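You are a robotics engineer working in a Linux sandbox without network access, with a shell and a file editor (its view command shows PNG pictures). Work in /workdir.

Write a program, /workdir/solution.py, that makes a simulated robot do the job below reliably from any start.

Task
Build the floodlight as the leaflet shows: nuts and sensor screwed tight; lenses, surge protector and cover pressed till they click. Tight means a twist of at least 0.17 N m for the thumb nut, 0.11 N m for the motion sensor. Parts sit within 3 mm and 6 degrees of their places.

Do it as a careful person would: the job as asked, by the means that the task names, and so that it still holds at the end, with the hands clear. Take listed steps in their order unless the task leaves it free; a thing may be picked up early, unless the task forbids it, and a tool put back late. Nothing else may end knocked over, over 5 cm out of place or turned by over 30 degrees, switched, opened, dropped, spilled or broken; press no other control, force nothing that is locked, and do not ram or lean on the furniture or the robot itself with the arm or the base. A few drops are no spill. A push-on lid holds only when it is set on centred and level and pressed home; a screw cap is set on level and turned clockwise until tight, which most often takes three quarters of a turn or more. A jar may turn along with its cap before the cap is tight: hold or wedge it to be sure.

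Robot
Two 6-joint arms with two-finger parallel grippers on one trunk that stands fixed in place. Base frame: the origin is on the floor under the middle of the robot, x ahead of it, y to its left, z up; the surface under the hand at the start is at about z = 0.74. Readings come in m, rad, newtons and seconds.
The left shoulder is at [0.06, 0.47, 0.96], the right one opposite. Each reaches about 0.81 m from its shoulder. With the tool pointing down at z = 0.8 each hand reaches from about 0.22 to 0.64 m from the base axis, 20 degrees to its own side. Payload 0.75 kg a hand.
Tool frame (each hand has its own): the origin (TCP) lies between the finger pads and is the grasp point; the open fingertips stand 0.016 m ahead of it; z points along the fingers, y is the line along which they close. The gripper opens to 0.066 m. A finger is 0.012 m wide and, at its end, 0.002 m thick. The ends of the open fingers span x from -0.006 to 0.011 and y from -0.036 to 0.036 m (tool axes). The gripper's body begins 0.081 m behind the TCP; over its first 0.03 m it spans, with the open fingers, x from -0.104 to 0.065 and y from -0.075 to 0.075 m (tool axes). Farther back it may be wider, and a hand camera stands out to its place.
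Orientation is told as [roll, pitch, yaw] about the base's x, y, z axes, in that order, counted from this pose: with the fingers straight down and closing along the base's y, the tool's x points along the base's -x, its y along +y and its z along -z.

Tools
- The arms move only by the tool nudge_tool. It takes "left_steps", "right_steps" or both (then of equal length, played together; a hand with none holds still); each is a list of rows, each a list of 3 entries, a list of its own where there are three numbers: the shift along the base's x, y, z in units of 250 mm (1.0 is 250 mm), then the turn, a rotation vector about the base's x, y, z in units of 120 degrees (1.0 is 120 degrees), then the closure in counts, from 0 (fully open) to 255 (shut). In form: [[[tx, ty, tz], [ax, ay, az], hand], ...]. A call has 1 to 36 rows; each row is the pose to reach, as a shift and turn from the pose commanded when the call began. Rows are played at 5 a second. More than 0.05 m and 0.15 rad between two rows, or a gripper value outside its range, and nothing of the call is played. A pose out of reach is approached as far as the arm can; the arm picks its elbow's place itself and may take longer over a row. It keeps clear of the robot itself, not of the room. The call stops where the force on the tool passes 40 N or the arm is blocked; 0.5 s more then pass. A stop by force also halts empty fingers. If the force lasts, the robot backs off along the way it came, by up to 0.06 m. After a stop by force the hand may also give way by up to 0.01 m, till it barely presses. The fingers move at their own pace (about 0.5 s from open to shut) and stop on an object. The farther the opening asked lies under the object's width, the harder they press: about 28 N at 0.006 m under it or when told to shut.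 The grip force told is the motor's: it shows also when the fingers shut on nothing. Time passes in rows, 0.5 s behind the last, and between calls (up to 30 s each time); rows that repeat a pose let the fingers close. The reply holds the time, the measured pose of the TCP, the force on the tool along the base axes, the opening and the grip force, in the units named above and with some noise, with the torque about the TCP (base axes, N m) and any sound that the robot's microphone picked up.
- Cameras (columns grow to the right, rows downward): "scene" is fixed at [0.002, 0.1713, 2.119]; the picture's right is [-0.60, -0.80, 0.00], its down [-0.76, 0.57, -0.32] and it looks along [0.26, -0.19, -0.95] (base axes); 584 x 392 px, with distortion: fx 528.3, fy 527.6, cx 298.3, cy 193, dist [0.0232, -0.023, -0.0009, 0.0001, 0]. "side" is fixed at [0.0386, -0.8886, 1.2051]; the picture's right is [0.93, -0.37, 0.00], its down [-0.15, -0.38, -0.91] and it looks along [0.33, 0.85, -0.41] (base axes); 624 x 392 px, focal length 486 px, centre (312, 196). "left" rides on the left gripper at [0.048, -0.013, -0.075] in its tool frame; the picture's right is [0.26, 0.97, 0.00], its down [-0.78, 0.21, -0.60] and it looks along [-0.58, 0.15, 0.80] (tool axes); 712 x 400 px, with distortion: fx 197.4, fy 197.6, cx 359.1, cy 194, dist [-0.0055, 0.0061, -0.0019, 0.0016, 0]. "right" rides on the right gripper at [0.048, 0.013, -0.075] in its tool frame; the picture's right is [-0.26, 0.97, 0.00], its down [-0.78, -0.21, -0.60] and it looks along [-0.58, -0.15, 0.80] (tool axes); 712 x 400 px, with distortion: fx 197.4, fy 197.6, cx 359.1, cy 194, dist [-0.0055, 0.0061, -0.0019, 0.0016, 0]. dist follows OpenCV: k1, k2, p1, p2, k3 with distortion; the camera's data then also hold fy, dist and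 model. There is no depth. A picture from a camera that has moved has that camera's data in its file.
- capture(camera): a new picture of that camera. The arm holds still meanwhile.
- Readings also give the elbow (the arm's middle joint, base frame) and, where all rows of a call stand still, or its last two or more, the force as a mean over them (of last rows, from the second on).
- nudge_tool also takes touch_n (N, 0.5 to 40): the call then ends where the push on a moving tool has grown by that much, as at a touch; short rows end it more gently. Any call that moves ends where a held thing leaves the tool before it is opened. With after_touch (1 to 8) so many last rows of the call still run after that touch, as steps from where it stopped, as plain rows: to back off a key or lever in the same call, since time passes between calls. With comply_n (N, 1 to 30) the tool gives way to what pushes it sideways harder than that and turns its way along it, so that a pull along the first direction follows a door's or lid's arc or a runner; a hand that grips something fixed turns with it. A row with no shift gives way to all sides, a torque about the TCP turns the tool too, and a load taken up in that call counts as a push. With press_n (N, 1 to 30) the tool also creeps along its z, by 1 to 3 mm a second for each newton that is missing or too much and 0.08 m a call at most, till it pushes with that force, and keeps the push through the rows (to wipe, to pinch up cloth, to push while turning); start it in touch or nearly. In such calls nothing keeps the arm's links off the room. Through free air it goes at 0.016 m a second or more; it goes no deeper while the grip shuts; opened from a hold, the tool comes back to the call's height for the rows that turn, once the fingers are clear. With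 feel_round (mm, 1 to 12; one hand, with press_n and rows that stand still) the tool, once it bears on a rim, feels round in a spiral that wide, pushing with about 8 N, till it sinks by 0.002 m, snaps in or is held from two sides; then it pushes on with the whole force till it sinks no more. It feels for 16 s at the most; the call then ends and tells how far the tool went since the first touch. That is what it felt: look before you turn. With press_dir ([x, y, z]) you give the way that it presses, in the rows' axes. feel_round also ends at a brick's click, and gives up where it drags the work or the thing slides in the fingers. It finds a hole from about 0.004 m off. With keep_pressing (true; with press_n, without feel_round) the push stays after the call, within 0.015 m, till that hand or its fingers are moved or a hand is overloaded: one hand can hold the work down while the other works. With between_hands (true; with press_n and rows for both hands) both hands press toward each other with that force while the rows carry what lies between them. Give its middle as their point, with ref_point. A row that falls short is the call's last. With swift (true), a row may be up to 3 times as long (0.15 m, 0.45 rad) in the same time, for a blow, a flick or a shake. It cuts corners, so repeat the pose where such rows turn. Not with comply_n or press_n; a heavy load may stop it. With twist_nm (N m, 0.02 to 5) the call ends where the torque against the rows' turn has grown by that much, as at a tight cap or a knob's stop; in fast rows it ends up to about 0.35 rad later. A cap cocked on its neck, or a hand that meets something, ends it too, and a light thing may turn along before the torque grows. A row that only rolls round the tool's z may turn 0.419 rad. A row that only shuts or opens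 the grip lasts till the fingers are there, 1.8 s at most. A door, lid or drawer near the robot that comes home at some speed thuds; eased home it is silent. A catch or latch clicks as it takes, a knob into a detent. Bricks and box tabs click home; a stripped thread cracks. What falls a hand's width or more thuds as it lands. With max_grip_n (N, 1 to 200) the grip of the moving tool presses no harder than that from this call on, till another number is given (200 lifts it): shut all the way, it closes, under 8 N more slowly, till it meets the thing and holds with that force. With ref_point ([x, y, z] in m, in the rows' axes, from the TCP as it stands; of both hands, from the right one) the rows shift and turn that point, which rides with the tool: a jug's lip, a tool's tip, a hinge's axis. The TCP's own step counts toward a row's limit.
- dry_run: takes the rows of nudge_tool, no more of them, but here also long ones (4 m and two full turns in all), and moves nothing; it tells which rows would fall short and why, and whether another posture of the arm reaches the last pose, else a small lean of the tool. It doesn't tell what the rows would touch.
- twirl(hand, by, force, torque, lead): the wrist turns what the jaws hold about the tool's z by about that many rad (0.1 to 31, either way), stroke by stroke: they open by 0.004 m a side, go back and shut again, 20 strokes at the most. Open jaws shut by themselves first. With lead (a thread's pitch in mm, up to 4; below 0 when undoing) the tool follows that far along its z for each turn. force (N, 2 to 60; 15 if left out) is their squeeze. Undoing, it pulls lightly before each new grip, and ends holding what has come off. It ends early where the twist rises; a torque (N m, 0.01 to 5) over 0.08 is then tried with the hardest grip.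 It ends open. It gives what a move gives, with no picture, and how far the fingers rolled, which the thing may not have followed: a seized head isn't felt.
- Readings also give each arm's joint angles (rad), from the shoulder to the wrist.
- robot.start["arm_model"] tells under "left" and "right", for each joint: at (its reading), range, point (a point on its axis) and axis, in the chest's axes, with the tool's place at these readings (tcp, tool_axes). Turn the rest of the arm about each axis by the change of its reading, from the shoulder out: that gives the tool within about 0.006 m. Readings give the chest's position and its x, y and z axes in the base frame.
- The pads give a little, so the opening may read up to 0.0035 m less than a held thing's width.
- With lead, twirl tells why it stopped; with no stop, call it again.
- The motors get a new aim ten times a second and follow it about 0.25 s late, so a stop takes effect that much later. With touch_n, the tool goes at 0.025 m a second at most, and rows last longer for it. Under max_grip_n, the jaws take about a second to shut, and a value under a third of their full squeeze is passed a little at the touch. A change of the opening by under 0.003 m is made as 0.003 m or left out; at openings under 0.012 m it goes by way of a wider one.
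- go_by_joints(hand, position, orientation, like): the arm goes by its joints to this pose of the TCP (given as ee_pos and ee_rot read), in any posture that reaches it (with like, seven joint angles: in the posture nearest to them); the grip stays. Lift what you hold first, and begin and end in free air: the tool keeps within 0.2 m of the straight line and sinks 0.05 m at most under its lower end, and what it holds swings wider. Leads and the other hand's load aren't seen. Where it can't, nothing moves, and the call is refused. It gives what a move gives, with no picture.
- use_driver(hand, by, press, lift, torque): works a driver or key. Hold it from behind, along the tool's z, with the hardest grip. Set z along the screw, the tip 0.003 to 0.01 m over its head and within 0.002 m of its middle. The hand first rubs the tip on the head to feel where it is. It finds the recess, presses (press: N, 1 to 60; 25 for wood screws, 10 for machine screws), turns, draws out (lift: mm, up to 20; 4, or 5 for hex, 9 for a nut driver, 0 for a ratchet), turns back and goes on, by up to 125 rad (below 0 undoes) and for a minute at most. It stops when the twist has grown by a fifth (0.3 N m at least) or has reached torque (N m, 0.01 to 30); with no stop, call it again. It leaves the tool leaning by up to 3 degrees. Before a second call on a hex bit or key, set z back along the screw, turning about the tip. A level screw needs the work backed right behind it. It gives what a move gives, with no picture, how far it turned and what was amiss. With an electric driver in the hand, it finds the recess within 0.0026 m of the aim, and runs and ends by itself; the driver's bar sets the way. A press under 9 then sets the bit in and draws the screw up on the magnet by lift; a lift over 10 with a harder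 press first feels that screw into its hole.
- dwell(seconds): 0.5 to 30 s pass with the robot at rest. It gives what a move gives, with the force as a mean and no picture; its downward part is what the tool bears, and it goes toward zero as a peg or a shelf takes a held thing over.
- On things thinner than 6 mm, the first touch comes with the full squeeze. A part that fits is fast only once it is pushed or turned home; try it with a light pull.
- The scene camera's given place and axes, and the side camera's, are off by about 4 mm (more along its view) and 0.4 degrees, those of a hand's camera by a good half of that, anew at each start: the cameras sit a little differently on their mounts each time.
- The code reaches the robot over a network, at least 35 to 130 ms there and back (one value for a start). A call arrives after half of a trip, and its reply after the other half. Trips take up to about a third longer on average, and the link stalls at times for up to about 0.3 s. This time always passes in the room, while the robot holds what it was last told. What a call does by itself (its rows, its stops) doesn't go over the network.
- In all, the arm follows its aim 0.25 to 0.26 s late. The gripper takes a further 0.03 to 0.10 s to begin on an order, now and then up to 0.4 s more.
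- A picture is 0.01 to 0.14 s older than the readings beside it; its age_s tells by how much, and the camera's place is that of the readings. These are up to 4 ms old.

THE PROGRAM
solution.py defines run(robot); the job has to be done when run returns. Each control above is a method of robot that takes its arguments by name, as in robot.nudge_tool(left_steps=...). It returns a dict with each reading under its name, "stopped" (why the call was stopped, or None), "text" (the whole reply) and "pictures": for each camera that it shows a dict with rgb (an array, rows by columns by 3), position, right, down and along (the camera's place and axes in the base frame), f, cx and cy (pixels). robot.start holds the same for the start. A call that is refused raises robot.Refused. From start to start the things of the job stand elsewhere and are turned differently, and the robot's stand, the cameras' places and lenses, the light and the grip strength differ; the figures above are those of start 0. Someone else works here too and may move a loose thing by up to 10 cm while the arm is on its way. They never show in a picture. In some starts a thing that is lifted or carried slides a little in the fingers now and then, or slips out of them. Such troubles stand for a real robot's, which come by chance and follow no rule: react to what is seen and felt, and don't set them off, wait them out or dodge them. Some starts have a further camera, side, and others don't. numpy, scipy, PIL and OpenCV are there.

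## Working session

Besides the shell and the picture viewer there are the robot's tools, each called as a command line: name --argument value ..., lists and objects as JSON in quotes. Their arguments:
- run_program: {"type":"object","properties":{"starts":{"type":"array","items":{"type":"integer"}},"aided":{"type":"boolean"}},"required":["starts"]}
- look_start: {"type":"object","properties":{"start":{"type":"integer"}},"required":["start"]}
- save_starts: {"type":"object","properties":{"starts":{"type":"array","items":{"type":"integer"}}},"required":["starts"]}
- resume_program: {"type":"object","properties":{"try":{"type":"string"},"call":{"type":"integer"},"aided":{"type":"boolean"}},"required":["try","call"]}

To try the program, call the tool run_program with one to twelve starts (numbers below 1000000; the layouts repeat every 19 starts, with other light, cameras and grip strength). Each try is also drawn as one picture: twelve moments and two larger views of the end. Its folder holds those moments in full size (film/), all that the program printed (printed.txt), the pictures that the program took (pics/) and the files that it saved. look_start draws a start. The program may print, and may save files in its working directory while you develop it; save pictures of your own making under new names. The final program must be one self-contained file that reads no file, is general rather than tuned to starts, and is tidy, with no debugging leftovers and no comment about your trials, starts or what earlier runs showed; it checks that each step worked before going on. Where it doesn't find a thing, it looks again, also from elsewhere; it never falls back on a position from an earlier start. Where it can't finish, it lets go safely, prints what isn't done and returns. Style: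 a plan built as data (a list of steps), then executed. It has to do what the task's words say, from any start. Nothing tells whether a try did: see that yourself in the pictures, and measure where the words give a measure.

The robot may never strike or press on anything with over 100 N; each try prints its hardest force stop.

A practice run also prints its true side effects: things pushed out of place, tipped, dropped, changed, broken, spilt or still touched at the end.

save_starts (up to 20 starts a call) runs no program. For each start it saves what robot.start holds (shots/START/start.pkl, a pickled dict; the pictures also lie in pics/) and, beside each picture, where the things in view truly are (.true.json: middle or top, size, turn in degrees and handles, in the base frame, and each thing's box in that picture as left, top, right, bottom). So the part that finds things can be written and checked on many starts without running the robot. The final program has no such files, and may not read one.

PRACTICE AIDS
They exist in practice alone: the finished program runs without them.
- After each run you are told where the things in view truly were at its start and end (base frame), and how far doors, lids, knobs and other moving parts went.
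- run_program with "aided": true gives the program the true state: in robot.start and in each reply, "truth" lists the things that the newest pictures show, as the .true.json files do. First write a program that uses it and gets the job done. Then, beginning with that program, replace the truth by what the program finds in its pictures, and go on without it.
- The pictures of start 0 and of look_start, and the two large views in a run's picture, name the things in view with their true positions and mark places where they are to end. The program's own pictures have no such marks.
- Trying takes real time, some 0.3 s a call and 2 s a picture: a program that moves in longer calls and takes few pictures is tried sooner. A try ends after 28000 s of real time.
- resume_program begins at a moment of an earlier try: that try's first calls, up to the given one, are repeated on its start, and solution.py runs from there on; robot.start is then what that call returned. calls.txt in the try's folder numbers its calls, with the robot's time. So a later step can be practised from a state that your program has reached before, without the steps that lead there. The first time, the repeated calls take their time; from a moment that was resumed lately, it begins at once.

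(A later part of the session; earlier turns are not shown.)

```bash
cd /workdir && cat dev/drop.py; cat lg; cat dev/hooks.py | head -150
```

```text
# ---- recovery test: the harness itself opens the fingers once in each step's first carry
ATTEMPTS=6
_get=Spy.__getattr__
def _getattr(s,name):
    call=_get(s,name)
    def faulty(**kw):
        if name!='nudge_tool' or not CUR.pop('arm_drop',0): return call(**kw)
        key=[k for k in kw if k.endswith('_steps')][0]; rows=kw[key]; j=CUR['job']
        k=int(CUR['rng'].integers(1,len(rows))); c=int(255*(1-(j.arm.opening+7)/FULL_OPENING))
        rows=rows[:k]+[[r[0],r[1],c] for r in (rows+rows[-1:]*3)[k:k+3]]
        call(**{key:rows}); o=call(**{key:[[[0,0,0],[0,0,0],255]]*2}); say('DROP at row',k,'of',len(kw[key]))
        CUR['dropped']=True
        return dict(o,stopped='dropped it')
    return faulty
Spy.__getattr__=_getattr
def _bring(j,frame):
    CUR.setdefault('rng',np.random.default_rng(int(abs(j.arms[0].zero[0])*1e6)))
    if j.step not in CUR.setdefault('had',[]): CUR['had'].append(j.step); CUR['arm_drop']=1
wrap(Job,'bring',None,_bring)
def _landed(j,r):
    if CUR.pop('dropped',0):
        old=CUR.get('places',[]); c=[t for t in CUR['truth'] if t['name'].endswith(j.step.kind.name)]
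        t=max(c,key=lambda t:min([np.linalg.norm(np.array(t['centre'])-p) for p in old]+[9]),default=None)
        CUR['land']=t and (carry(inverse(j.table.body.pose),true_pose(t)[:3,3]).round().astype(int).tolist(),t['tilt']); say('LANDED',CUR['land'])
    elif j.step: CUR['places']=[np.array(t['centre']) for t in CUR['truth'] if t['name'].endswith(j.step.kind.name)]
wrap(Job,'overview',_landed)
_print=print
def print(*a):
    if not str(a[0]).startswith('Trouble'): _print(*a)
_carry=Job.carry_out
def _carry_out(j,step):
    n=len(TXT); CUR['land']=None; ok=_carry(j,step); tr=sum('TROUBLE' in t for t in TXT[n:])
    say('RESULT',ALL.index(step),step.kind.name.split()[-1],CUR['land'],'ok' if ok else 'FAILED',tr)
    if not ok:
        _print('FAILED',step.kind.name,CUR['land']); j.persist(j.let_go)
        j.table.done.append(step)
    return ok or step.kind not in (BOARD,PLATE)
Job.carry_out=_carry_out
#!/bin/bash
# lg RUN [from-step] [to-step] [grep -v pattern]
sed -e 's/  */ /g' -e 's/\[ /[/g' $(ls -d runs/$1 runs/$1* 2>/dev/null | head -1)/log.txt | awk -v a="STEP ${2} " -v b="STEP ${3:-99} " -v all="$2" 'all==""||index($0,a){p=1} index($0,b){exit} p' | grep -Ev "${4:- mv }" | cut -c1-330


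# ---- DEV HOOKS
import pickle, traceback, time as _time
np.set_printoptions(suppress=True, linewidth=200, precision=2)
LOG=[]; TXT=[]; CUR={'calls':0,'truth':[],'clock':0}
def say(*a): TXT.append('%4d %6.1f '%(CUR['calls'],CUR['clock'])+' '.join(('%.2f'%x if isinstance(x,float) else str(x)) for x in a))
SIX=np.array([1,1,1,57.3,57.3,57.3])
class Spy:
    def __init__(s,robot): s.r=robot; s.start=robot.start; s.Refused=robot.Refused
    def __getattr__(s,name):
        def call(**kw):
            o=getattr(s.r,name)(**kw); CUR['calls']+=1; CUR['clock']=o.get('clock',CUR['clock']); CUR['truth']=o.get('truth',CUR['truth'])
            LOG.append(dict(kind='call',name=name,kw=kw,n=CUR['calls'],o=dict(o,pictures={k:dict(v) for k,v in o['pictures'].items()})))
            extra=[l for l in o['text'].split('\n') if not l.startswith(('clock','left_','right_','chest','left joints','right joints'))]
            if name!='capture':
                n=kw.get('hand') or ('left' if 'left_steps' in kw else 'right'); CUR['F']=np.array(o.get(n+'_mean force',o[n+'_contact_force'])); CUR['T']=o[n+'_torque']; CUR['grip']=o[n+'_grip_force']
                extra=[l for l in extra if not l.startswith('stops so far')]
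                if extra: say('  TEXT',name,extra)
            return o
        return call
def true_pose(t): return CUR.get('shift',np.eye(4))@level(t['centre'][0]*1000,t['centre'][1]*1000,t['foot_top_z'][0]*1000,(t['yaw']+90)*DEG)
def true_of(kind,near):
    c=[t for t in CUR['truth'] if t['name'].endswith(kind.name)]
    if not c: return None
    t=min(c,key=lambda t:apart(true_pose(t),near)); return np.r_[true_pose(t)[:3,3]-near[:3,3] if t['tilt']<3 else (*true_pose(t)[:2,3],t['centre'][2]*1000)-kind.middle(near),t['tilt'],t['yaw']].round(1)
def wrap(cls,name,after=None,before=None):
    if not hasattr(cls,name): return
    f=getattr(cls,name)
    def g(self,*a,**k):
        if before: before(self,*a,**k)
        r=f(self,*a,**k)
        if after: after(self,r,*a,**k)
        return r
    setattr(cls,name,g)
KINDS_=[BOARD,PLATE,NUT,LENS,SURGE,DRIVER,COVER,SENSOR]
def _name(shape): return next(('%s/%d'%(k.name.split()[-1],i) for k in KINDS_ for i,v in enumerate(k.looks) if v is shape),'body')
def _fit(v,r,shape,frame,cov,scene=(),**k):
    j=CUR['job']
    if any(f.name=='sight_stance' for f in traceback.extract_stack()): return
    say('  fit',_name(r.shape),float(r.score),(twist(inverse(frame)@r.pose)*SIX).round(1))
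    LOG.append(dict(kind='fit',n=CUR['calls'],why=[f.name for f in traceback.extract_stack()[-7:]],shape=_name(r.shape),frame=frame,cov=cov,pose=r.pose,score=r.score,cam=v.pose,done=[ALL.index(s) for s in j.table.done],scene=[(_name(s),p) for s,p in scene],tool=j.arm and j.arm.tool,opening=j.arm and j.arm.opening,body=j.table.body and j.table.body.pose,mat=j.table.mat and j.table.mat.pose))
ALL=list(PLAN)
wrap(View,'fit',lambda v,r,shape,*a,**k: CUR['job'].arm is None and _fit(v,r,shape,*a,**k))
wrap(View,'find',lambda v,r,looks,g,scene=(),**k: _fit(v,r,None,*g[0],scene))
def _play(a,r,commands,*x,**k): LOG.append(dict(kind='play',n=CUR['calls'],arm=a.name,cmd=commands,q=a.joints.copy(),tool=a.tool))
wrap(Arm,'play',_play)
def _mj(a,r,*g,**k): say('    mv',a.name[0],a.tool[:3,3].round(),'miss',(difference(a.tool,g[-1])*SIX).round(1),'e',((a.joints-a.command)*1000).round().astype(int))
wrap(Arm,'move',_mj)
def _steer(a,r,goal,point,*x,**k):
    j=CUR['job']; say('    st',k.get('force',''),(-r*[1,1,1,57]).round(1),'e',((a.joints-a.command)*1000).round().astype(int),'F',CUR['F'].round().astype(int),*(['z %.1f'%(j.part()[2,3]-TABLE),'true',true_of(j.held.kind,j.part())] if j.held else []))
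wrap(Arm,'steer',_steer)
wrap(Arm,'open',lambda a,r,*x,**k: say('    open',x,a.opening,CUR['grip']))
wrap(Job,'calibrate',lambda j,r,a: say('CAL',a.name,a.errors[:6]/DEG,a.errors[6:9],a.mount[:3,:3]@a.errors[9:12],np.sqrt(np.diag(a.covariance))[6:12]))
wrap(Job,'sight_loose',lambda j,r,v,t,*a,**k: say('  found %.2f'%r.score,r.pose[:3,3].round(1),'slant %.0f'%(slant(r.pose)/DEG),'true',true_of(t.kind,r.pose)))
wrap(Job,'sight_part',lambda j,r,v,*a: say('  held',j.held.pose[:3,3].round(1),'part',(twist(inverse(j.table.body.pose)@j.part())*SIX).round(1),'true',true_of(j.held.kind,j.part())))
wrap(Job,'visit',None,lambda j,t,a,*x: say(' PICK',t.kind.name,t.pose[:3,3].round(),'tilt %.0f'%(slant(t.pose)/DEG),a.arm.name,'lean %.0f'%(slant(a.frame@a.hold@FINGERS_DOWN)/DEG),'yaw',heading(a.frame)/DEG+90,'cost',a.cost))
wrap(Job,'put_down',None,lambda j,f,*a: say(' PUT',f[:3,3].round(),'tilt %.0f'%(slant(f)/DEG)))
def _state(j): return dict(shift=CUR.get('shift',np.eye(4)),body=j.table.body.pose,mat=j.table.mat.pose,rack=j.table.rack.pose,leaflet=j.table.leaflet and j.table.leaflet.pose,done=[PLAN.index(s) for s in j.table.done],arm=j.arm and j.arms.index(j.arm),arms=[{k:(v.copy() if hasattr(v,'copy') else v) for k,v in vars(a).items() if k !='robot'} for a in j.arms])
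def true_body():
    t=[t for t in CUR['truth'] if t['name']=='floodlight body']
    return t and (np.round(np.array(t[0]['centre'])*1000),t[0]['yaw'],t[0]['tilt'])
def _spin(a,r,angle):
    j=CUR['job']; say('    turn',float(angle),float(j.turned),'g',CUR['grip'],'w %.1f'%a.opening,'tq',float(r),'e',((a.joints-a.command)*1000).round().astype(int),'at',carry(inverse(j.seat)@a.tool,(0,0,16)).round(1),true_of(j.step.kind,j.seat))
wrap(Arm,'spin',_spin)
def _survey(j,r,kind):
    _loc(j)
    bad=[(t.kind.name,t.pose[:2,3].round()) for t in j.table.loose if CUR['truth'] and (true_of(t.kind,t.pose) is None or np.linalg.norm(true_of(t.kind,t.pose)[:2])>25)]
    say(' SURVEY',len(j.table.loose),'of',len(PLAN)-len(j.table.done),'BAD' if bad else '',bad,'body',(twist(j.table.body.pose)*SIX)[[0,1,5]].round(1),true_body())
wrap(Job,'survey',_survey)
def _loc(j):
    t=[t for t in j.robot.start.get('truth',[]) if t['name']=='floodlight body']
    if 'shift' not in CUR and t: CUR['shift']=level(*j.table.body.pose[:3,3])@inverse(level(*(np.array(t[0]['centre'][:2])*1000-(0,9)),TABLE))
wrap(Arm,'lower',lambda a,r,*x: say('  LEFT',float(r)))
def _step0(j,s): say('STEP',PLAN.index(s),s.kind.name); LOG.append(dict(kind='state',n=CUR['calls'],step=PLAN.index(s),state=_state(j)))
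wrap(Job,'carry_out',lambda j,r,s: say('DONE',s.kind.name,'true',true_of(s.kind,j.table.body.pose@level(*s.seat))),_step0)
wrap(Job,'__init__',None,lambda j,r: CUR.update(job=j))
wrap(Trouble,'__init__',None,lambda t,*a: say('TROUBLE',*a))
_run=run
def _resume(robot):
    S=pickle.loads(RESUME); init=Arm.__init__; saved=iter(S['arms'])
    Arm.__init__=lambda a,robot,name: vars(a).update(next(saved),robot=robot)
    j=Job(robot); Arm.__init__=init
    j.arm=None if S['arm'] is None else j.arms[S['arm']]; j.table.body=Thing(BODY,S['body']); j.table.mat=Thing(MAT,S['mat']); j.table.leaflet=Thing(LEAFLET,S['leaflet']); j.table.rack=Thing(RACK,S['rack']); j.table.done=[PLAN[i] for i in S['done']]
    j.table.assembly+=[b.moved(*s.seat) for s in j.table.done for b in s.kind.looks[0]]; CUR['shift']=S['shift']
    for s in PLAN[len(j.table.done):]:
        if not j.carry_out(s): break
    j.finish()
def run(robot):
    LOG.clear(); TXT.clear(); CUR.clear(); CUR.update(calls=0,truth=[],clock=0); del PLAN[UNTIL:]
    if ONLY and len(PLAN)==13: PLAN[:]=[PLAN[i] for i in ONLY]
    LOG.append(dict(kind='start',o=dict(robot.start,pictures={k:dict(v) for k,v in robot.start['pictures'].items()})))
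    try: (_resume if RESUME else _run)(Spy(robot))
    except Exception: say(traceback.format_exc()); print(traceback.format_exc()[-600:])
    finally:
        pickle.dump(LOG,open('log.pkl','wb')); open('log.txt','w').write('\n'.join(TXT)+'\n'); print('calls',CUR['calls'],'clock',CUR['clock'])
```

```bash
cd /workdir && for s in 130 135 140; do echo "=== $s"; ./lg 041_start$s 0 1 ' mv | st | open ' | head -90; done
```

```text
=== 130
 29 57.8 STEP 0 diode board
 32 63.3 fit body 0.64 [-0.1 0.1 0. -0. 0. 0. ]
 32 63.3 SURVEY 13 of 13 [] body [426.9 -67.3 0.3] []
 32 63.3 PICK diode board [396. 196. 756.] tilt 0 left lean 16 yaw -0.00 cost 3.93
 34 69.1 fit board/0 0.98 [1.6 -1.8 0.2 0.1 -0. 0.2]
 34 69.1 found 0.98 [394.2 194.4 756.2] slant 0 true [2.7 0.3 -0.2 0. 0. ]
 36 71.3 fit board/0 0.99 [0.1 0.7 -0.7 0.2 -0. -0. ]
 36 71.3 found 0.99 [394.9 194.4 755.5] slant 0 true [2. 0.3 0.5 0. 0. ]
 45 83.0 DROP at row 14 of 23
 46 83.8 TROUBLE the left arm has dropped it
 52 92.2 fit body 0.55 [-0.1 0.2 0. -0. 0. 0. ]
 52 92.2 LANDED ([-48, 63, 33], 0)
 52 92.2 SURVEY 13 of 13 [] body [426.9 -67.3 0.3] []
 52 92.2 PICK diode board [378. -4. 773.] tilt 0 right lean 0 yaw -33.75 cost 16.81
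 54 101.9 fit body 0.82 [0.9 -0.1 0.2 0.1 0.2 -0.2]
 54 101.9 fit board/0 0.99 [-0.3 2.2 0.8 -0. -0. 2.2]
 54 101.9 found 0.99 [379.6 -4.6 773.8] slant 0 true [-0.7 0.4 -0.8 0. -32. ]
 56 105.4 fit board/0 0.98 [-0.2 0.2 -0.5 -0. 0. 0. ]
 56 105.4 found 0.98 [379.9 -4.6 773.2] slant 0 true [-1. 0.3 -0.2 0. -32. ]
 69 115.9 LEFT 6.68
 74 120.7 LEFT 6.14
 76 127.9 TROUBLE the diode board isn't in the fingers
 82 136.8 fit body 0.57 [-4.9 -3.9 -0. 0. -0. 2. ]
 82 136.8 SURVEY 13 of 13 [] body [423. -71.3 2. ] []
 82 136.8 PICK diode board [371. -7. 773.] tilt 0 right lean 8 yaw -28.12 cost 17.44
 84 146.2 fit body 0.87 [0.8 -1.5 0.2 -0. 0.2 0.1]
 84 146.2 fit board/0 0.99 [0.4 4.5 0.8 -0. -0. -2.1]
 84 146.2 found 0.99 [374.5 -9.9 773.8] slant 0 true [-0.6 0.6 -0.8 0. -30. ]
 86 149.4 fit board/0 0.99 [-0. -0. -0. -0. 0. 0.1]
 86 149.4 found 0.99 [374.5 -9.8 773.7] slant 0 true [-0.6 0.6 -0.7 0. -30. ]
 93 155.7 LEFT 5.92
 97 159.6 LEFT 6.53
 99 166.5 TROUBLE the diode board isn't in the fingers
 105 175.2 fit body 0.55 [-3.4 -1.7 -0. -0. -0. 1.2]
 105 175.2 SURVEY 13 of 13 [] body [420.4 -74.6 3.3] []
 105 175.2 PICK diode board [367. -11. 773.] tilt 0 right lean 0 yaw -28.12 cost 15.18
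 107 186.1 fit body 0.87 [0.8 -0.6 0.3 0.1 0.2 -0. ]
 107 186.1 fit board/0 0.99 [-0.3 4.4 0.9 -0. -0. -1.7]
 107 186.1 found 0.99 [370.7 -13.1 773.9] slant 0 true [-0.8 -0.1 -0.9 0. -30. ]
 109 189.8 fit board/0 0.98 [0.2 0.1 -0.5 0. 0. 0.1]
 109 189.8 found 0.98 [370.7 -13.3 773.3] slant 0 true [-0.8 0.1 -0.3 0. -30. ]
 115 194.8 LEFT 6.02
 119 198.7 LEFT 7.42
 121 205.6 TROUBLE the diode board isn't in the fingers
 127 214.9 fit body 0.56 [-2.5 -1. -0. -0. -0. 0.8]
 127 214.9 SURVEY 13 of 13 [] body [421.2 -75.1 3.3] []
 127 214.9 PICK diode board [366. -15. 773.] tilt 0 right lean 4 yaw -28.12 cost 15.94
 129 223.7 fit body 0.88 [-1.7 -1.8 0.1 0.1 0.2 0.8]
 129 223.7 fit board/0 0.98 [-0.9 2.2 0.6 0. -0. -0.8]
 129 223.7 found 0.98 [368.2 -15.7 773.6] slant 0 true [-1.2 0.4 -0.6 0. -29. ]
 131 226.9 fit board/0 0.99 [0.1 0.3 -0.2 0. 0. 0. ]
 131 226.9 found 0.99 [368.4 -15.9 773.5] slant 0 true [-1.4 0.7 -0.5 0. -29. ]
 137 231.9 LEFT 5.94
 141 236.2 LEFT 6.48
 143 243.2 TROUBLE the diode board isn't in the fingers
 149 251.9 fit body 0.55 [-3.7 -1.9 -0. -0. -0. 1.3]
 149 251.9 SURVEY 13 of 13 [] body [416. -79.1 5.5] []
 149 251.9 PICK diode board [362. -19. 773.] tilt 0 right lean 0 yaw -28.12 cost 14.77
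 151 261.6 fit body 0.90 [0.5 -0.7 0.1 0.1 0.2 0. ]
 151 261.6 fit board/0 0.99 [-0.4 1.7 0.6 -0. -0. -0.3]
 151 261.6 found 0.99 [363.6 -19.9 773.6] slant 0 true [-0.7 0.6 -0.6 0. -29. ]
 153 264.8 fit board/0 0.99 [-0. 0.2 -0.1 -0. 0. 0. ]
 153 264.8 found 0.99 [363.8 -20. 773.5] slant 0 true [-0.8 0.7 -0.5 0. -29. ]
 160 270.6 LEFT 5.60
 164 274.7 LEFT 6.52
 166 281.6 TROUBLE the diode board isn't in the fingers
 166 281.6 DONE diode board true [-18.9 62. -1. 1. -28. ]
 166 281.6 RESULT 0 board ([-48, 63, 33], 0) FAILED 6
=== 135
 29 58.9 STEP 0 diode board
 32 63.8 fit body 0.60 [-0.1 -0. -0. 0. -0. 0. ]
 32 63.8 SURVEY 13 of 13 [] body [424.4 98.8 0. ] []
 32 63.8 PICK diode board [396. 368. 756.] tilt 0 left lean 0 yaw -0.00 cost 0.19
 34 69.3 fit board/0 0.98 [2.1 0.4 0.1 0.1 -0. 0.3]
 34 69.3 found 0.98 [396.4 365.9 756.1] slant 0 true [1. -0.1 -0.1 0. 0. ]
 36 71.2 fit board/0 0.98 [-0.5 0.8 -0.4 0.2 -0. -0. ]
 36 71.2 found 0.98 [397.2 366.3 755.7] slant 0 true [0.3 -0.6 0.3 0. 0. ]
 43 81.9 DROP at row 15 of 18
 44 82.6 TROUBLE the left arm has dropped it
 50 91.5 fit body 0.49 [-0.1 0.1 -0. -0. -0. 0.1]
 50 91.5 LANDED ([-5, 33, 25], 10)
 50 91.5 SURVEY 13 of 13 [] body [424.4 98.8 0. ] []
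 50 91.5 PICK diode board [421. 132. 770.] tilt 15 left lean 16 yaw 270.00 cost 15.46
 52 102.5 fit body 0.87 [-0.5 -0.2 -0.1 -0.1 -0.1 -0.1]
 52 102.5 fit board/0 0.92 [2.8 0.3 0.4 1.5 3.7 2.6]
 52 102.5 found 0.92 [418.7 132. 771.1] slant 11 true [0.5 -0.3 -0.6 10. -87. ]
 54 105.8 fit board/0 0.99 [-0.9 -0. -1. -0.1 0.1 0. ]
 54 105.8 found 0.99 [419.3 132.1 770. ] slant 11 true [-0.2 -0.3 0.5 10. -87. ]
 60 110.8 LEFT 4.48
 64 114.4 LEFT 4.48
 67 123.6 TROUBLE the diode board isn't in the fingers
 73 132.2 fit body 0.48 [0.3 0.3 -0. 0. 0. 1. ]
 73 132.2 SURVEY 13 of 13 [] body [423.9 98.5 -0. ] []
 73 132.2 PICK diode board [421. 128. 768.] tilt 14 left lean 15 yaw 270.00 cost 98.43
 75 142.4 fit body 0.89 [0.1 0.3 -0.2 -0.1 -0.1 1. ]
 75 142.4 fit board/0 0.93 [3.3 1.3 2. 0.5 4.4 2.8]
 75 142.4 found 0.93 [418.4 127.1 770.7] slant 10 true [0.8 -0.4 -0.2 10. -87. ]
 77 146.1 fit board/0 0.98 [-0.7 0.5 -0.6 0.1 -0.1 -0.1]
 77 146.1 found 0.98 [418.9 126.7 770. ] slant 10 true [0.2 0. 0.5 10. -87. ]
 102 166.4 TROUBLE the fingers don't get round the diode board
 108 175.8 fit body 0.47 [0.5 0. -0. 0. 0. 0.1]
 108 175.8 SURVEY 13 of 13 [] body [424. 98.8 1. ] []
 108 175.8 PICK diode board [421. 128. 771.] tilt 6 left lean 6 yaw 270.00 cost 24.50
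 110 185.1 fit body 0.94 [0.4 -0.1 -0.6 -0.1 -0.1 -0.1]
 110 185.1 fit board/0 0.79 [2.6 1.5 -0.9 0.2 -4.7 2.8]
 110 185.1 found 0.79 [418.7 126.9 770.4] slant 10 true [0.4 -0.2 0.1 10. -87. ]
 112 188.5 fit board/0 0.98 [-0.5 0.4 -0.3 0. 0.3 0. ]
 112 188.5 found 0.98 [419.1 126.6 770. ] slant 10 true [0. 0.1 0.5 10. -87. ]
 137 209.2 TROUBLE the fingers don't get round the diode board
 143 218.2 fit body 0.47 [0.2 0. -0. 0. 0. 0.1]
 143 218.2 SURVEY 13 of 13 [] body [424.4 98.7 0.9] []
 143 218.2 PICK diode board [421. 128. 771.] tilt 6 left lean 7 yaw 270.00 cost 24.32
 145 227.2 fit body 0.93 [0.2 0. -0.3 -0.1 -0.1 0. ]
 145 227.2 fit board/0 0.81 [2.1 1.3 -0.6 0.3 -3.7 2.8]
 145 227.2 found 0.81 [419. 127. 770.6] slant 9 true [0.2 -0.3 -0.1 10. -87. ]
 147 230.6 fit board/0 0.98 [-0.5 0.5 -0.3 0. -0.5 -0. ]
 147 230.6 found 0.98 [419.4 126.6 770.3] slant 10 true [-0.2 0.1 0.2 10. -87. ]
 153 235.6 LEFT 10.25
 157 239.6 LEFT 10.99
 159 241.9 TROUBLE the diode board isn't in the fingers
 165 250.9 fit body 0.47 [0.1 0. -0. 0. -0. 0.1]
 165 250.9 SURVEY 13 of 13 [] body [424.6 98.7 0.9] []
 165 250.9 PICK diode board [421. 124. 771.] tilt 6 left lean 6 yaw 270.00 cost 24.53
 167 260.5 fit body 0.94 [-0. -0.3 -0.5 -0.1 -0.1 -0. ]
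 167 260.5 fit board/0 0.83 [2.1 -2.2 -0.6 0.1 -3.6 2.8]
 167 260.5 found 0.83 [418.9 126.6 770.6] slant 9 true [0.2 0.1 -0.1 10. -87. ]
 169 263.7 fit board/0 0.97 [-0.5 0.1 -0.4 -0. -0.8 -0.1]
 169 263.7 found 0.97 [419.4 126.6 770.1] slant 10 true [-0.2 0.2 0.4 10. -87. ]
 194 284.0 TROUBLE the fingers don't get round the diode board
 194 284.0 DONE diode board true [31.9 29. -2.5 10. -87. ]
 194 284.0 RESULT 0 board ([-5, 33, 25], 10) FAILED 6
=== 140
 29 60.7 STEP 0 diode board
 32 66.3 fit body 0.67 [0.1 0.4 -0. -0. -0. -0. ]
 32 66.3 SURVEY 13 of 13 [] body [424.6 -7.7 -0.5] []
 32 66.3 PICK diode board [396. 252. 756.] tilt 0 left lean 4 yaw -0.00 cost 5.21
 34 72.6 fit board/0 0.98 [-2. 3.8 2. 0.1 -0. -0.4]
 34 72.6 found 0.98 [399.8 254. 758. ] slant 0 true [-5.2 0.3 -2. 0. 0. ]
 36 74.6 fit board/0 0.99 [-0.1 0.4 -1. 0.4 -0. 0. ]
 36 74.6 found 0.99 [400.2 254.2 757. ] slant 0 true [-5.6 0.1 -1. 0. 0. ]
 43 86.0 DROP at row 16 of 18
 44 86.8 TROUBLE the left arm has dropped it
 50 96.0 fit body 0.57 [0.6 0.5 -0. -0. 0. -0.1]
 50 96.0 LANDED ([-54, 4, 23], 41)
 50 96.0 SURVEY 13 of 13 [] body [424.6 -7.7 -0.5] []
 50 96.0 PICK diode board [368. -0. 777.] tilt 20 right lean 20 yaw 90.00 cost 5.31
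 52 104.9 fit body 0.89 [0.3 -0.2 -0. -0.1 0.1 -0.2]
 52 104.9 fit board/0 0.98 [3.6 -1.4 -1.3 -3.7 -21. 0.8]
 52 104.9 found 0.98 [372. -1.7 777.2] slant 41 true [-0.4 -1. 0.6 41. -90. ]
 52 104.9 TROUBLE no hand can take the diode board to its seat
 55 113.1 fit body 0.58 [0.4 0.7 -0. -0. 0. 0. ]
 55 113.1 SURVEY 13 of 13 [] body [424.9 -7.9 -0.7] []
 55 113.1 PICK diode board [368. -0. 777.] tilt 20 right lean 20 yaw 90.00 cost 5.22
 57 121.7 fit body 0.91 [0.1 -0. 0.1 -0.1 0. 0. ]
 57 121.7 fit board/0 0.90 [3.7 4.2 -2.8 -6.2 -17.8 1.6]
 57 121.7 found 0.95 [371.8 -0.8 781.5] slant 39 true [-0.3 -2. -3.6 41. -90. ]
 57 121.7 PICK diode board [372. -1. 781.] tilt 39 right lean 39 yaw 90.07 cost 9.00
 59 126.2 fit body 0.93 [0.5 0.2 0.4 -0.1 -0.2 0. ]
 59 126.2 fit board/0 0.86 [0. -1.4 1.5 0.1 -0. -0.2]
 59 126.2 found 0.86 [370.9 -2.2 782.7] slant 39 true [0.6 -0.6 -4.9 41. -90. ]
 61 129.7 fit board/0 0.88 [-2.4 1.2 -1.5 0.5 -0.2 -1.7]
 61 129.7 found 0.88 [369.9 -0.7 780. ] slant 39 true [1.6 -2.1 -2.2 41. -90. ]
 68 138.1 TROUBLE the diode board isn't in the fingers
 74 147.7 fit body 0.57 [0.8 0.7 -0. -0. 0. 0. ]
 74 147.7 SURVEY 13 of 13 [] body [425.4 -7.8 -0.7] []
 74 147.7 PICK diode board [368. -0. 778.] tilt 20 right lean 20 yaw 90.00 cost 9.34
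 76 158.4 fit body 0.88 [0.5 0.1 0.2 -0.2 0.1 -0. ]
 76 158.4 fit board/0 0.98 [4.4 0.6 -2.1 -3.3 -20.7 0.8]
 76 158.4 found 0.98 [373. 0.3 777.3] slant 41 true [-0.4 -1. 0.5 41. -90. ]
 76 158.4 TROUBLE no hand can take the diode board to its seat
 79 166.6 fit body 0.57 [0.4 0.6 -0. -0. 0. -0. ]
 79 166.6 SURVEY 13 of 13 [] body [425.9 -7.7 -0.7] []
 79 166.6 PICK diode board [368. -1. 778.] tilt 20 right lean 23 yaw 90.00 cost 6.21
 81 176.3 fit body 0.94 [0.1 -0.2 0.1 -0.2 -0. -0.1]
 81 176.3 fit board/0 0.98 [4.6 3.3 -3.7 -4. -19.5 0.9]
 81 176.3 found 0.98 [373.6 3.1 776. ] slant 40 true [-1.1 -3.9 1.8 41. -90. ]
 81 176.3 TROUBLE no hand can take the diode board to its seat
 84 184.5 fit body 0.57 [0.3 0.8 -0. -0. 0. 0. ]
 110 239.7 TROUBLE no diode board is found
 110 239.7 DONE diode board true [-17.4 6.7 4.5 41. -90. ]
 110 239.7 RESULT 0 board ([-54, 4, 23], 41) FAILED 6
```

```bash
cd /workdir && ./lg 041_start130 0 1 'xxxx' | sed -n 20,62p; cat src/d_arm.py | sed -n 95,295p
```

```text
 46 83.8 TROUBLE the left arm has dropped it
 47 84.5 st 0 [0.3 -0. 0.3 0. ] e [0 18 9 -1 4 1] F [-7 10 -1]
 48 85.7 open (8.0,) 8.10 0.10
 49 87.5 mv l [391. -24. 874.] miss [-0.1 0.3 -4.7 0.5 0. -0.2] e [1 42 13 -5 2 -1]
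 50 91.5 mv l [297. 599. 1015.] miss [-3. -1.1 4.8 0.4 -0.5 0.2] e [0 2 7 -1 7 2]
 52 92.2 fit body 0.55 [-0.1 0.2 0. -0. 0. 0. ]
 52 92.2 LANDED ([-48, 63, 33], 0)
 52 92.2 SURVEY 13 of 13 [] body [426.9 -67.3 0.3] []
 52 92.2 PICK diode board [378. -4. 773.] tilt 0 right lean 0 yaw -33.75 cost 16.81
 53 101.9 mv r [356. 10. 885.] miss [-0.5 0.1 0.2 -0.1 -0.3 0.2] e [1 2 20 -6 -3 0]
 54 101.9 fit body 0.82 [0.9 -0.1 0.2 0.1 0.2 -0.2]
 54 101.9 fit board/0 0.99 [-0.3 2.2 0.8 -0. -0. 2.2]
 54 101.9 found 0.99 [379.6 -4.6 773.8] slant 0 true [-0.7 0.4 -0.8 0. -32. ]
 55 105.4 mv r [378. -3. 807.] miss [-2. 1.7 5.7 0.3 -0.2 0.1] e [6 -7 8 -1 2 3]
 56 105.4 fit board/0 0.98 [-0.2 0.2 -0.5 -0. 0. 0. ]
 56 105.4 found 0.98 [379.9 -4.6 773.2] slant 0 true [-1. 0.3 -0.2 0. -32. ]
 57 106.4 mv r [378. -2. 807.] miss [-1.5 2.7 10.8 0.6 -0.4 0.3] e [6 -15 6 0 6 1]
 58 107.2 st [-1.1 2.6 7.2 0.3] e [6 3 9 7 -7 -4] F [-6 -8 3]
 59 108.0 st [-0. 2.3 3.9 0.1] e [6 0 4 10 -4 -6] F [-7 -11 6]
 60 108.7 st [0.3 1.7 2.1 0.1] e [6 1 4 10 -6 -8] F [-1 1 4]
 61 109.5 st [0.5 1.5 1.4 0.1] e [8 5 -1 7 -6 -7] F [-8 -11 4]
 62 110.3 st [0.1 1.4 1.5 -0.3] e [8 15 -2 9 -8 -2] F [-6 -7 2]
 63 111.0 st [0.2 1.3 1.5 -0.3] e [9 15 -2 9 -12 2] F [4 6 0]
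 64 111.8 st [0.3 1.2 1.3 0.1] e [8 15 -1 11 -16 -1] F [12 21 0]
 65 112.6 st 0 [-0.5 -1.1 0.2 0.1] e [10 15 -1 6 -10 0] F [3 7 0]
 66 113.6 st 1 [0.3 -0.2 8.8 0.1] e [9 -5 1 5 -10 0] F [4 8 5]
 67 114.3 st 1 [0.5 -0.3 7.9 0.1] e [8 -5 2 5 -11 -1] F [3 8 6]
 68 115.1 st 1 [0.6 -0.3 7.9 0.1] e [8 -4 -2 5 -6 -1] F [-8 -11 6]
 69 115.9 st 4 [0.9 -0. 7.8 0.1] e [9 -12 -6 3 -6 0] F [-7 -8 14]
 69 115.9 LEFT 6.68
 70 117.0 st 0 [-0.2 -0.4 0.2 -0. ] e [9 16 -5 4 -7 0] F [1 5 0]
 71 118.2 open (48,) 49.60 4.90
 72 119.2 st 1 [0.2 0.2 8. 0.1] e [11 -6 -7 1 2 3] F [-1 1 11]
 73 120.0 st 1 [0.2 0.2 8. 0.1] e [11 -6 -7 1 2 3] F [-1 1 12]
 74 120.7 st 4 [0.2 0.3 7.8 0.1] e [11 -15 -5 1 -4 3] F [7 11 16]
 74 120.7 LEFT 6.14
 75 121.9 st 0 [-0.1 -0.2 0.2 -0.1] e [11 14 0 1 -13 5] F [-1 -1 0]
 76 127.9 open (0,) 48.50 33.00
 76 127.9 TROUBLE the diode board isn't in the fingers
 77 128.7 st 0 [0. -0. 0. -0.] e [10 14 0 5 -8 2] F [0 1 -1]
 78 130.0 open (56.5,) 56.60 0.60
 79 132.0 mv r [379. -7. 833.] miss [0. -0.1 -3.6 -0.3 0.1 -0.1] e [-1 42 12 -1 1 2]
 80 136.0 mv r [297. -599. 1012.] miss [-3.5 1.1 1.7 -0.6 -0.6 0.1] e [3 -1 19 -5 -6 0]
            joints += step / max(1, 3 * np.abs(step).max())
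        raise Trouble(f"the {self.name} arm doesn't reach {goal[:3, 3].round()}")

    def posture(self, goal):
        """The joint readings for that pose, drawn away from the platform as far as the hand needs it."""
        opening = FULL_OPENING * (1 - self.closure / 255) or self.opening
        for way in itertools.count(0, 2):
            tool = self.within_reach(level(way, 0, 0) @ goal)
            joints = self.solve(tool)
            if platform_distance(hand_points(np.array([tool, self.forward(joints)[0]]), opening)).min() > 3:
                return joints

    # senses

    def read(self, reply):
        reading = Rotation.from_euler("xyz", reply[f"{self.name}_ee_rot"]).as_matrix()
        self.joints = np.array(reply[f"{self.name}_joint angles"])[JOINTS]
        self.refine_joints(pose(np.array(reply[f"{self.name}_ee_pos"]) * 1000, reading) @ FINGERS_DOWN)
        self.opening = reply[f"{self.name}_gripper_width"] * 1000
        self.listen(reply)

    def listen(self, reply):
        """A part clicks as it goes home, and pops if it comes out again."""
        for sound in re.findall(r"\b(snap|click|pop)\b", reply["text"]):
            self.clicked = sound != "pop"

    def refine_joints(self, reading):
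        """The tool's pose is read more finely than the joints are."""
        weights = np.array([10, 10, 10, 3000, 3000, 3000])
        tool, jacobian = self.forward(self.joints)
        slopes, miss = jacobian * weights[:, None], difference(reading, tool) * weights
        self.joints = self.joints + np.linalg.solve(slopes.T @ slopes + 2e5 * np.eye(6), slopes.T @ miss)

    def look(self):
        reply = self.robot.capture(camera=self.name)
        self.listen(reply)
        view = View(reply["pictures"][self.name])
        self.refine_joints(view.pose @ inverse(self.mount))
        self.place(view)
        return view

    def place(self, view):
        """Tells a view where it truly is, and what of the robot is in its way."""
        view.pose = self.camera_at(self.errors)
        view.foreground = [(finger_shape(self.opening), self.tool), (PLATFORM_SHAPE, np.eye(4))]

    def sighting(self, seen, frame, errors):
        """The twist between a sighting and the pose that these errors foretell, with its slopes."""
        def miss(trial):
            return twist(inverse(self.camera_at(trial) @ seen) @ frame)

        here = miss(errors)
        return here, np.array([(miss(errors + d) - here) / d.sum() for d in np.diag(ERROR_SIZES / 100)]).T

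    def doubt(self, view, frame):
        """The covariance of the place where something at that pose appears."""
        slopes = self.sighting(inverse(view.pose) @ frame, frame, self.errors)[1]
        return slopes @ self.covariance @ slopes.T

    def calibrate(self, view, fit, frame):
        """Learns the arm's errors from the fit of something that truly is at that pose."""
        seen, before = inverse(view.pose) @ fit.pose, self.errors
        self.covariance[6:9, 6:9] += np.diag([0.4, 0.4, 0.2]) ** 2
        noise = fit.covariance + spread(0.15, 0.15, 0.2, 0.12, 0.12, 0.08)
        for _ in range(3):
            miss, slopes = self.sighting(seen, frame, self.errors)
            gain = self.covariance @ slopes.T @ np.linalg.inv(slopes @ self.covariance @ slopes.T + noise)
            self.errors = before - gain @ (miss + slopes @ (before - self.errors))
        self.covariance = self.covariance - gain @ slopes @ self.covariance
        self.place(view)

    # motion

    def lead(self, joints, sense):
        """How far the commands have to be ahead of joints that move in that sense, 1 or -1."""
        load = 0.3 + np.linalg.norm(self.stretch(self.forward(joints)[0])[:2]) / 860
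        sag, friction = np.array([[0, 3 + 17 * load, 10, 0, 0, 0], [1.5, 15 * load, 6, 0, 0, 0]]) / 1000
        return friction * sense - sag

    def anchor(self):
        """Makes the commanded pose known again; rows only count from it."""
        self.aim, self.command, self.load = self.joints, self.joints, np.zeros(6)
        command = self.joints + self.lead(self.joints, 0)
        tool = self.forward(command)[0] @ FINGERS_DOWN
        self.read(self.robot.go_by_joints(hand=self.name, position=(tool[:3, 3] / 1000).tolist(),
                                          orientation=Rotation.from_matrix(tool[:3, :3]).as_euler("xyz").tolist(),
                                          like=np.insert(command, 2, 0).tolist()))
        self.command = command

    def play(self, commands, step=45.0, turn=0.125, rest=0, **options):
        """Leads the commanded pose along straight lines through these joint angles."""
        origin, rows = self.forward(self.command)[0], []
        for first, second in zip([self.command, *commands], commands):
            start, middle, end = (self.forward(joints)[0] for joints in (first, (first + second) / 2, second))
            angle = np.linalg.norm(difference(middle, start)[3:]) + np.linalg.norm(difference(end, middle)[3:])
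            count = int(max(np.linalg.norm(end[:3, 3] - start[:3, 3]) / step, angle / turn)) + 1
            for share in np.arange(1, count + 1) / count:
                tool = self.forward(first + share * (second - first))[0]
                tool[:3, 3] = start[:3, 3] + share * (end[:3, 3] - start[:3, 3])
                change = difference(tool, origin)
                rows.append([(change[:3] / 250).tolist(), (change[3:] / (120 * DEG)).tolist(), self.closure])
        rows += rows[-1:] * rest
        if len(rows) > 36:
            commands = commands if len(commands) > 1 else [(self.command + commands[0]) / 2, *commands]
            self.play(commands[:len(commands) // 2], step, turn)
            self.play(commands[len(commands) // 2:], step, turn, rest, **options)
            return
        reply = self.robot.nudge_tool(**{f"{self.name}_steps": rows}, **options)
        self.read(reply)
        self.command = commands[-1]
        if reply["stopped"] or "out of reach" in reply["text"]:
            self.anchor()
        if reply["stopped"]:
            raise Trouble(f"the {self.name} arm has {reply['stopped']}")

    def move(self, *goals, **options):
        """Goes through free air along straight lines."""
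        commands = []
        for goal in goals:
            before, self.aim = self.aim, self.posture(goal)
            commands.append(self.aim + self.lead(self.aim, np.clip(1000 * (self.aim - before), -1, 1)))
        self.load = np.zeros(6)
        self.play(commands, **options)

    def travel(self, goal, height):
        """Goes to a pose with the tool at least that high on its way across."""
        self.move(*[raised(tool, height - tool[2, 3]) for tool in (self.tool, goal) if tool[2, 3] < height - 3],
                  goal, rest=1)

    def way(self, goal, step):
        """Poses on the straight way to that one, both ends included."""
        start, turn = self.tool[:3, 3], self.solve(self.within_reach(goal)) - self.joints
        return [pose(start + share * (goal[:3, 3] - start),
                     self.tool_at(self.joints + share * turn, self.errors)[:3, :3])
                for share in np.linspace(0, 1, 2 + int(apart(self.tool, goal) / step))]

    def miss(self, goal, point):
        """The way that a point of the tool's frame still has to go: x, y, z and the turn about z."""
        return difference(goal @ pose(point), self.tool @ pose(point))[[0, 1, 2, 5]]

    def within(self, goal, point, aside, upright):
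        miss = self.miss(goal, point)
        return max(np.linalg.norm(miss[:2]), abs(miss[3]) * 80) < aside and abs(miss[2]) < upright

    def steer(self, goal, point, gain=0.7, slack=0.0, step=6.0, force=0.0):
        """One small step of that point: the shoulder sets its height, the wrist all else."""
        jacobian = self.forward(self.joints + self.errors[:6])[1]
        jacobian[:3] += np.cross(jacobian[3:].T, self.tool[:3, :3] @ point).T
        slopes, miss = jacobian[[0, 1, 2, 5]], self.miss(goal, point)
        way = np.clip(miss * (gain, gain, abs(miss[2]) > slack, gain), -step, step)
        swing = np.linalg.solve(slopes[:, [1, 3, 4, 5]], way)[0] * (way[2] != 0)
        change = np.eye(6)[1] * (self.joints[1] + swing - self.aim[1])
        drift = slopes[:, 1] * (change[1] + gain * (swing - change[1]))
        change[3:] = np.linalg.solve(slopes[[0, 1, 3], 3:], (way - drift)[[0, 1, 3]])
        strain = (self.command - self.load - self.joints)[3:]
        change[3:] = np.clip(change[3:], -WRIST_STRAIN - strain, WRIST_STRAIN - strain)
        lead = self.command - self.aim - self.load
        self.aim, self.load = self.aim + change, -force * jacobian[2] / STIFFNESS
        senses = (1, 1) if force or way[2] < 0 else (-2, -1) if way[2] else (-0.35, 0.35)
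        lead[1] = np.clip(self.command[1] - self.joints[1], *(self.lead(self.aim, sense)[1] for sense in senses))
        self.play([self.aim + lead + self.load], step=8, rest=int(force > 5))
        return self.miss(goal, point)

    def bear(self, force):
        """Stays where it is and pushes down with that force."""
        self.steer(self.tool, (0, 0, 0), gain=0, slack=1, force=force)

    def settle(self, goal, point, aside, upright, tries=7):
        """Steers till the point is within these distances."""
        for _ in range(tries):
            if not self.within(goal, point, aside, upright):
                self.steer(goal, point, slack=upright, step=8)

    def lower(self, goal, point):
        """Lowers the point till it rests, and insists only while it is in line; gives the way that is left."""
        height, aside, stalls = np.inf, 0.0, 0
        while height > 0.3 and stalls < (2 if aside < 1.4 else 1):
            self.steer(raised(goal, -2), point, gain=0, step=5, force=1 + 3 * stalls)
            miss = self.miss(goal, point)
            stalls = stalls + 1 if height + miss[2] < 0.6 else 0
            height, aside = -miss[2], np.linalg.norm(miss[:2])
        return max(height, 0) + aside

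    def spin(self, angle):
        """Rolls the hand anticlockwise; gives the clockwise twist, in newton metres, with which it ends."""
        change = np.eye(6)[5] * angle * np.sign(self.axes[5, 2])
        self.aim = self.aim + change
        self.play([self.command + change], turn=0.4, rest=1)
        return (self.joints - self.command)[5] * np.sign(self.axes[5, 2]) * STIFFNESS[5] / 1000

    def open(self, width, rest=1):
        self.closure = int(255 * np.clip(1 - width / FULL_OPENING, 0, 1))
        self.play([self.command], rest=rest, max_grip_n=self.grip)

    def squeeze(self, grip):
        """Shuts the fingers with at most so many newtons."""
        if (self.closure, self.grip) != (255, grip):
            self.grip = grip
            self.open(0, rest=2)
```

```bash
cd /workdir && cat src/e_plan.py; grep -n "def hand_points" -A22 src/*.py
```

```text
# -------------------------------------------------------------------------------------------- plan

@dataclass(eq=False)
class Kind:
    """A kind of part; the fingers close across its width."""
    name: str
    looks: list         # the shapes as which it may show, each with its bulk first
    size: tuple         # width, length, height
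    tips: float         # how far over its underside the fingertips hold it
    turns: int          # how many turns about its upright axis leave it the same
    rest: float = 0.0   # how far over the table it waits
    traits: tuple = ()  # for a small part, the range of each of the traits that Chart.traits tells

    def mismatch(self, traits):
        return np.linalg.norm((traits - np.clip(traits, *np.transpose(self.traits))) / TRAIT_UNITS)

    def underside(self, step):
        """Points all over its underside."""
        xs, ys = (np.linspace(-side / 2, side / 2, 2 + int(side / step)) for side in self.size[:2])
        return np.array(list(itertools.product(xs, ys, [0.0])))

    def skin(self):
        """Points on its edges."""
        return np.vstack([points for solid in self.looks[0] for points, _ in solid.curves(np.full(3, 1e3), 5)])

    def span(self, frame):
        """The heights of its lowest and its highest point."""
        heights = carry(frame, self.skin)[:, 2]
        return heights.min(), heights.max()

    def middle(self, frame):
        return carry(frame, self.size[2] / 2 * UP)

    def tipped(self, frame, tilt, way):
        """Its pose in the same place when it is tipped from upright about a level axis that points that way."""
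        turn = level(0, 0, 0, heading(frame)) @ pose(turn=tilt * np.array([np.cos(way), np.sin(way), 0]))
        x, y, _ = self.middle(frame) - self.middle(turn)
        return level(x, y, self.span(frame)[0] - self.span(turn)[0]) @ turn

    def stances(self, frame, tilts, ways):
        """Its poses in the same place when it is tipped by these degrees in so many ways."""
        return [self.tipped(frame, tilt * DEG, 2 * np.pi * n / ways)
                for tilt in tilts for n in range(ways if tilt % 180 else 1)]

    def twins(self, frame):
        """All poses in which it is the same as in that one."""
        return frame @ np.array([level(0, 0, 0, 2 * np.pi * n / self.turns) for n in range(self.turns)])

    def doubt(self, x, y, z, roll, pitch, yaw):
        return spread(x, y, z, roll, pitch, yaw if self.turns < ROUND else 0.01)

    def gap(self, first, second):
        """How far its underside has to go, at the most, from one pose to another."""
        return np.linalg.norm(carry(first, self.underside(500)) - carry(second, self.underside(500)), axis=1).max()

    def levelled(self, frame):
        """That pose without the tilts that are too slight to be told from a picture."""
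        up = unit(frame[2, :3] * (np.abs(frame[2, :3]) > np.minimum(6 / np.array(self.size), 0.3)))
        top = self.middle(frame) + frame[:3, :3] @ up * (np.abs(up) @ self.size) / 2
        axis = np.cross(frame[:3, :3] @ up, UP)
        return pose(top, unit(axis) * np.arcsin(np.linalg.norm(axis))) @ pose(-top) @ frame


ROUND = 24
TRAIT_UNITS = np.array([0.06, 0.06, 15, 1.5, 0.04])
BOARD = Kind("diode board", BOARD_LOOKS, (44, 200, 3), -4.0, 2, rest=16)
PLATE = Kind("lens plate", PLATE_LOOKS, (40, 200, 6), 0.0, 2, rest=16)
NUT = Kind("thumb nut", NUT_LOOKS, (24.5, 24.5, 13), 4.0, ROUND,
           traits=((0, 0.6), (0.1, 1.3), (50, 99), (14, 25), (0, 0.2)))
LENS = Kind("lens", LENS_LOOKS, (24, 24, 18), 9.7, ROUND,
            traits=((0.97, 1.1), (0.06, 0.22), (62, 99), (22.5, 24.8), (0, 0.06)))
SURGE = Kind("surge protector", SURGE_LOOKS, (24, 24, 24), 12.0, 4,
             traits=((0.6, 1.3), (-1.5, -0.15), (35, 99), (0, 30), (0, 1)))
DRIVER = Kind("lamp driver", DRIVER_LOOKS, (36, 70, 22), 11.0, 2)
COVER = Kind("gear cover", COVER_LOOKS, (48, 121, 30), 14.0, 2)
SENSOR = Kind("motion sensor", SENSOR_LOOKS, (32, 32, 29), 4.5, ROUND,
              traits=((0.95, 1.1), (0.05, 0.26), (15, 50), (26, 31), (0, 0.1)))
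MAT = Kind("body on its mat", [MAT_SHAPE + BODY_SHAPE], (200, 320, 3), 0, 1)
BODY = Kind("body", [BODY_SHAPE], (150, 270, 23), 0, 1)
RACK = Kind("rack", [RACK_SHAPE], (165, 140, 16), 0, 2)
LEAFLET = Kind("leaflet", [LEAFLET_SHAPE], (600, 430, 120), 0, 1)


@dataclass(eq=False)
class Step:
    """One part to be put on the body."""
    kind: Kind
    seat: tuple         # where its underside ends, in the body's frame
    entry: float        # the height at which it meets what guides it
    left: float         # how near its seat it is once it is guided
    fastening: str      # "lay", "press" or "screw"
    lean: float         # how far the hand may lean at the seat
    torque: float = 0   # the twist, in newton metres, at which it is tight
    turns: float = 0    # how many turns its thread runs freely


PLAN = [
    Step(BOARD, (ROW_X, 0, PAD_Z), STUD_Z, 7, "lay", 23 * DEG),
    Step(PLATE, (ROW_X, 0, PAD_Z + 3), STUD_Z, 7, "lay", 23 * DEG),
    *[Step(NUT, (ROW_X, y, PAD_Z + 9), STUD_Z, 8.5, "screw", 5 * DEG, 0.17, 6) for y in (-STUD_Y, STUD_Y)],
    *[Step(LENS, (ROW_X, n * LENS_PITCH, PAD_Z + 3), PAD_Z + 9, 3.3, "press", 17 * DEG) for n in range(-2, 3)],
    Step(SURGE, (38, 6, FLOOR_Z), POCKET_Z, 3.5, "press", 17 * DEG),
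    Step(DRIVER, (38, 68, FLOOR_Z), POCKET_Z, 2.9, "lay", 23 * DEG),
    Step(COVER, (38, 48.5, FLOOR_Z), FLOOR_Z + 24, 5.5, "press", 17 * DEG),
    Step(SENSOR, (38, -72, BOSS_Z), BOSS_Z + 9.5, 8.5, "screw", 9 * DEG, 0.11, 3),
]


@dataclass(eq=False)
class Thing:
    """A part where it was last seen."""
    kind: Kind
    pose: np.ndarray

    def among(self, things):
        """How many of these things are of its kind and in its place."""
        return sum(other.kind is self.kind and apart(other.pose, self.pose) < 18 for other in things)

    def distance(self, points):
        """How far these points are from it."""
        local, size = carry(inverse(self.pose), points), np.array(self.kind.size)
        radius = size[0] / 2 * (self.kind.turns == ROUND)
        aside = np.linalg.norm(np.maximum(np.abs(local[..., :2]) - size[:2] / 2 + radius, 0), axis=-1) - radius
        return np.max([aside, local[..., 2] - size[2], -local[..., 2] - self.kind.rest], 0)


src/b_shapes.py:144:def hand_points(tool, opening):
src/b_shapes.py-145-    """Points on the outside of the fingers and on the gripper's body."""
src/b_shapes.py-146-    fingers = [(x, opening / 2 + 3 + 0.37 * back, FINGER_REACH - back)
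src/b_shapes.py-147-               for back in (0, 8, 16, 23, 30, 50) for x in (-3 - back / 6, 3.5, 10 + back / 4)]
src/b_shapes.py-148-    housing = [(65, 18, -85), (57, 18, -81), (24, 75, -81), (-24, 75, -81), (26, 59, -55), (-26, 59, -55),
src/b_shapes.py-149-               (-60, 30, -95), (-104, 30, -100), (-104, 10, -100), (-104, 30, -140), (80, 40, -130), (80, 13, -130),
src/b_shapes.py-150-               (24, 75, -110), (-24, 75, -110)]
src/b_shapes.py-151-    points = np.array([(x, side * y, z, 1) for x, y, z in fingers + housing for side in (-1, 1)])
src/b_shapes.py-152-    return points @ tool[..., :3, :].swapaxes(-1, -2)
src/b_shapes.py-153-
src/b_shapes.py-154-
src/b_shapes.py-155-def platform_distance(points):
src/b_shapes.py-156-    """How far these points keep off the platform that the arms stand on, which overhangs the table."""
src/b_shapes.py-157-    return np.maximum(points[..., 0] - PLATFORM_EDGE, np.abs(points[..., 2] - 806) - 39).min(-1)
src/b_shapes.py-158-
src/b_shapes.py-159-
src/b_shapes.py-160-WOOD = np.array([130.0, 98.0, 72.0])
src/b_shapes.py-161-IVORY, FROSTED, YELLOW, BRASS, GLARE = (220, 212, 198), (215, 222, 220), (235, 210, 70), (110, 70, 12), 240
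src/b_shapes.py-162-ROW_X, STUD_Y, LENS_PITCH = -37.0, 88.0, 30.0
src/b_shapes.py-163-FLOOR_Z, PAD_Z, STUD_Z, POCKET_Z, BOSS_Z = 23.0, 33.0, 50.0, 29.0, 31.0
src/b_shapes.py-164-FULL_OPENING, FINGER_REACH, PLATFORM_EDGE = 66.1, 16.0, 178.0
src/b_shapes.py-165-
src/b_shapes.py-166-PLATFORM_SHAPE = [Hull(list(itertools.product((-150, PLATFORM_EDGE), (-600, 600), (768, 832))), 60)]
```

```bash
cd /workdir && python3 dev/pic.py 041_start130 54 56 84 86 raw=1 w=2
```

```text
(no output)
```

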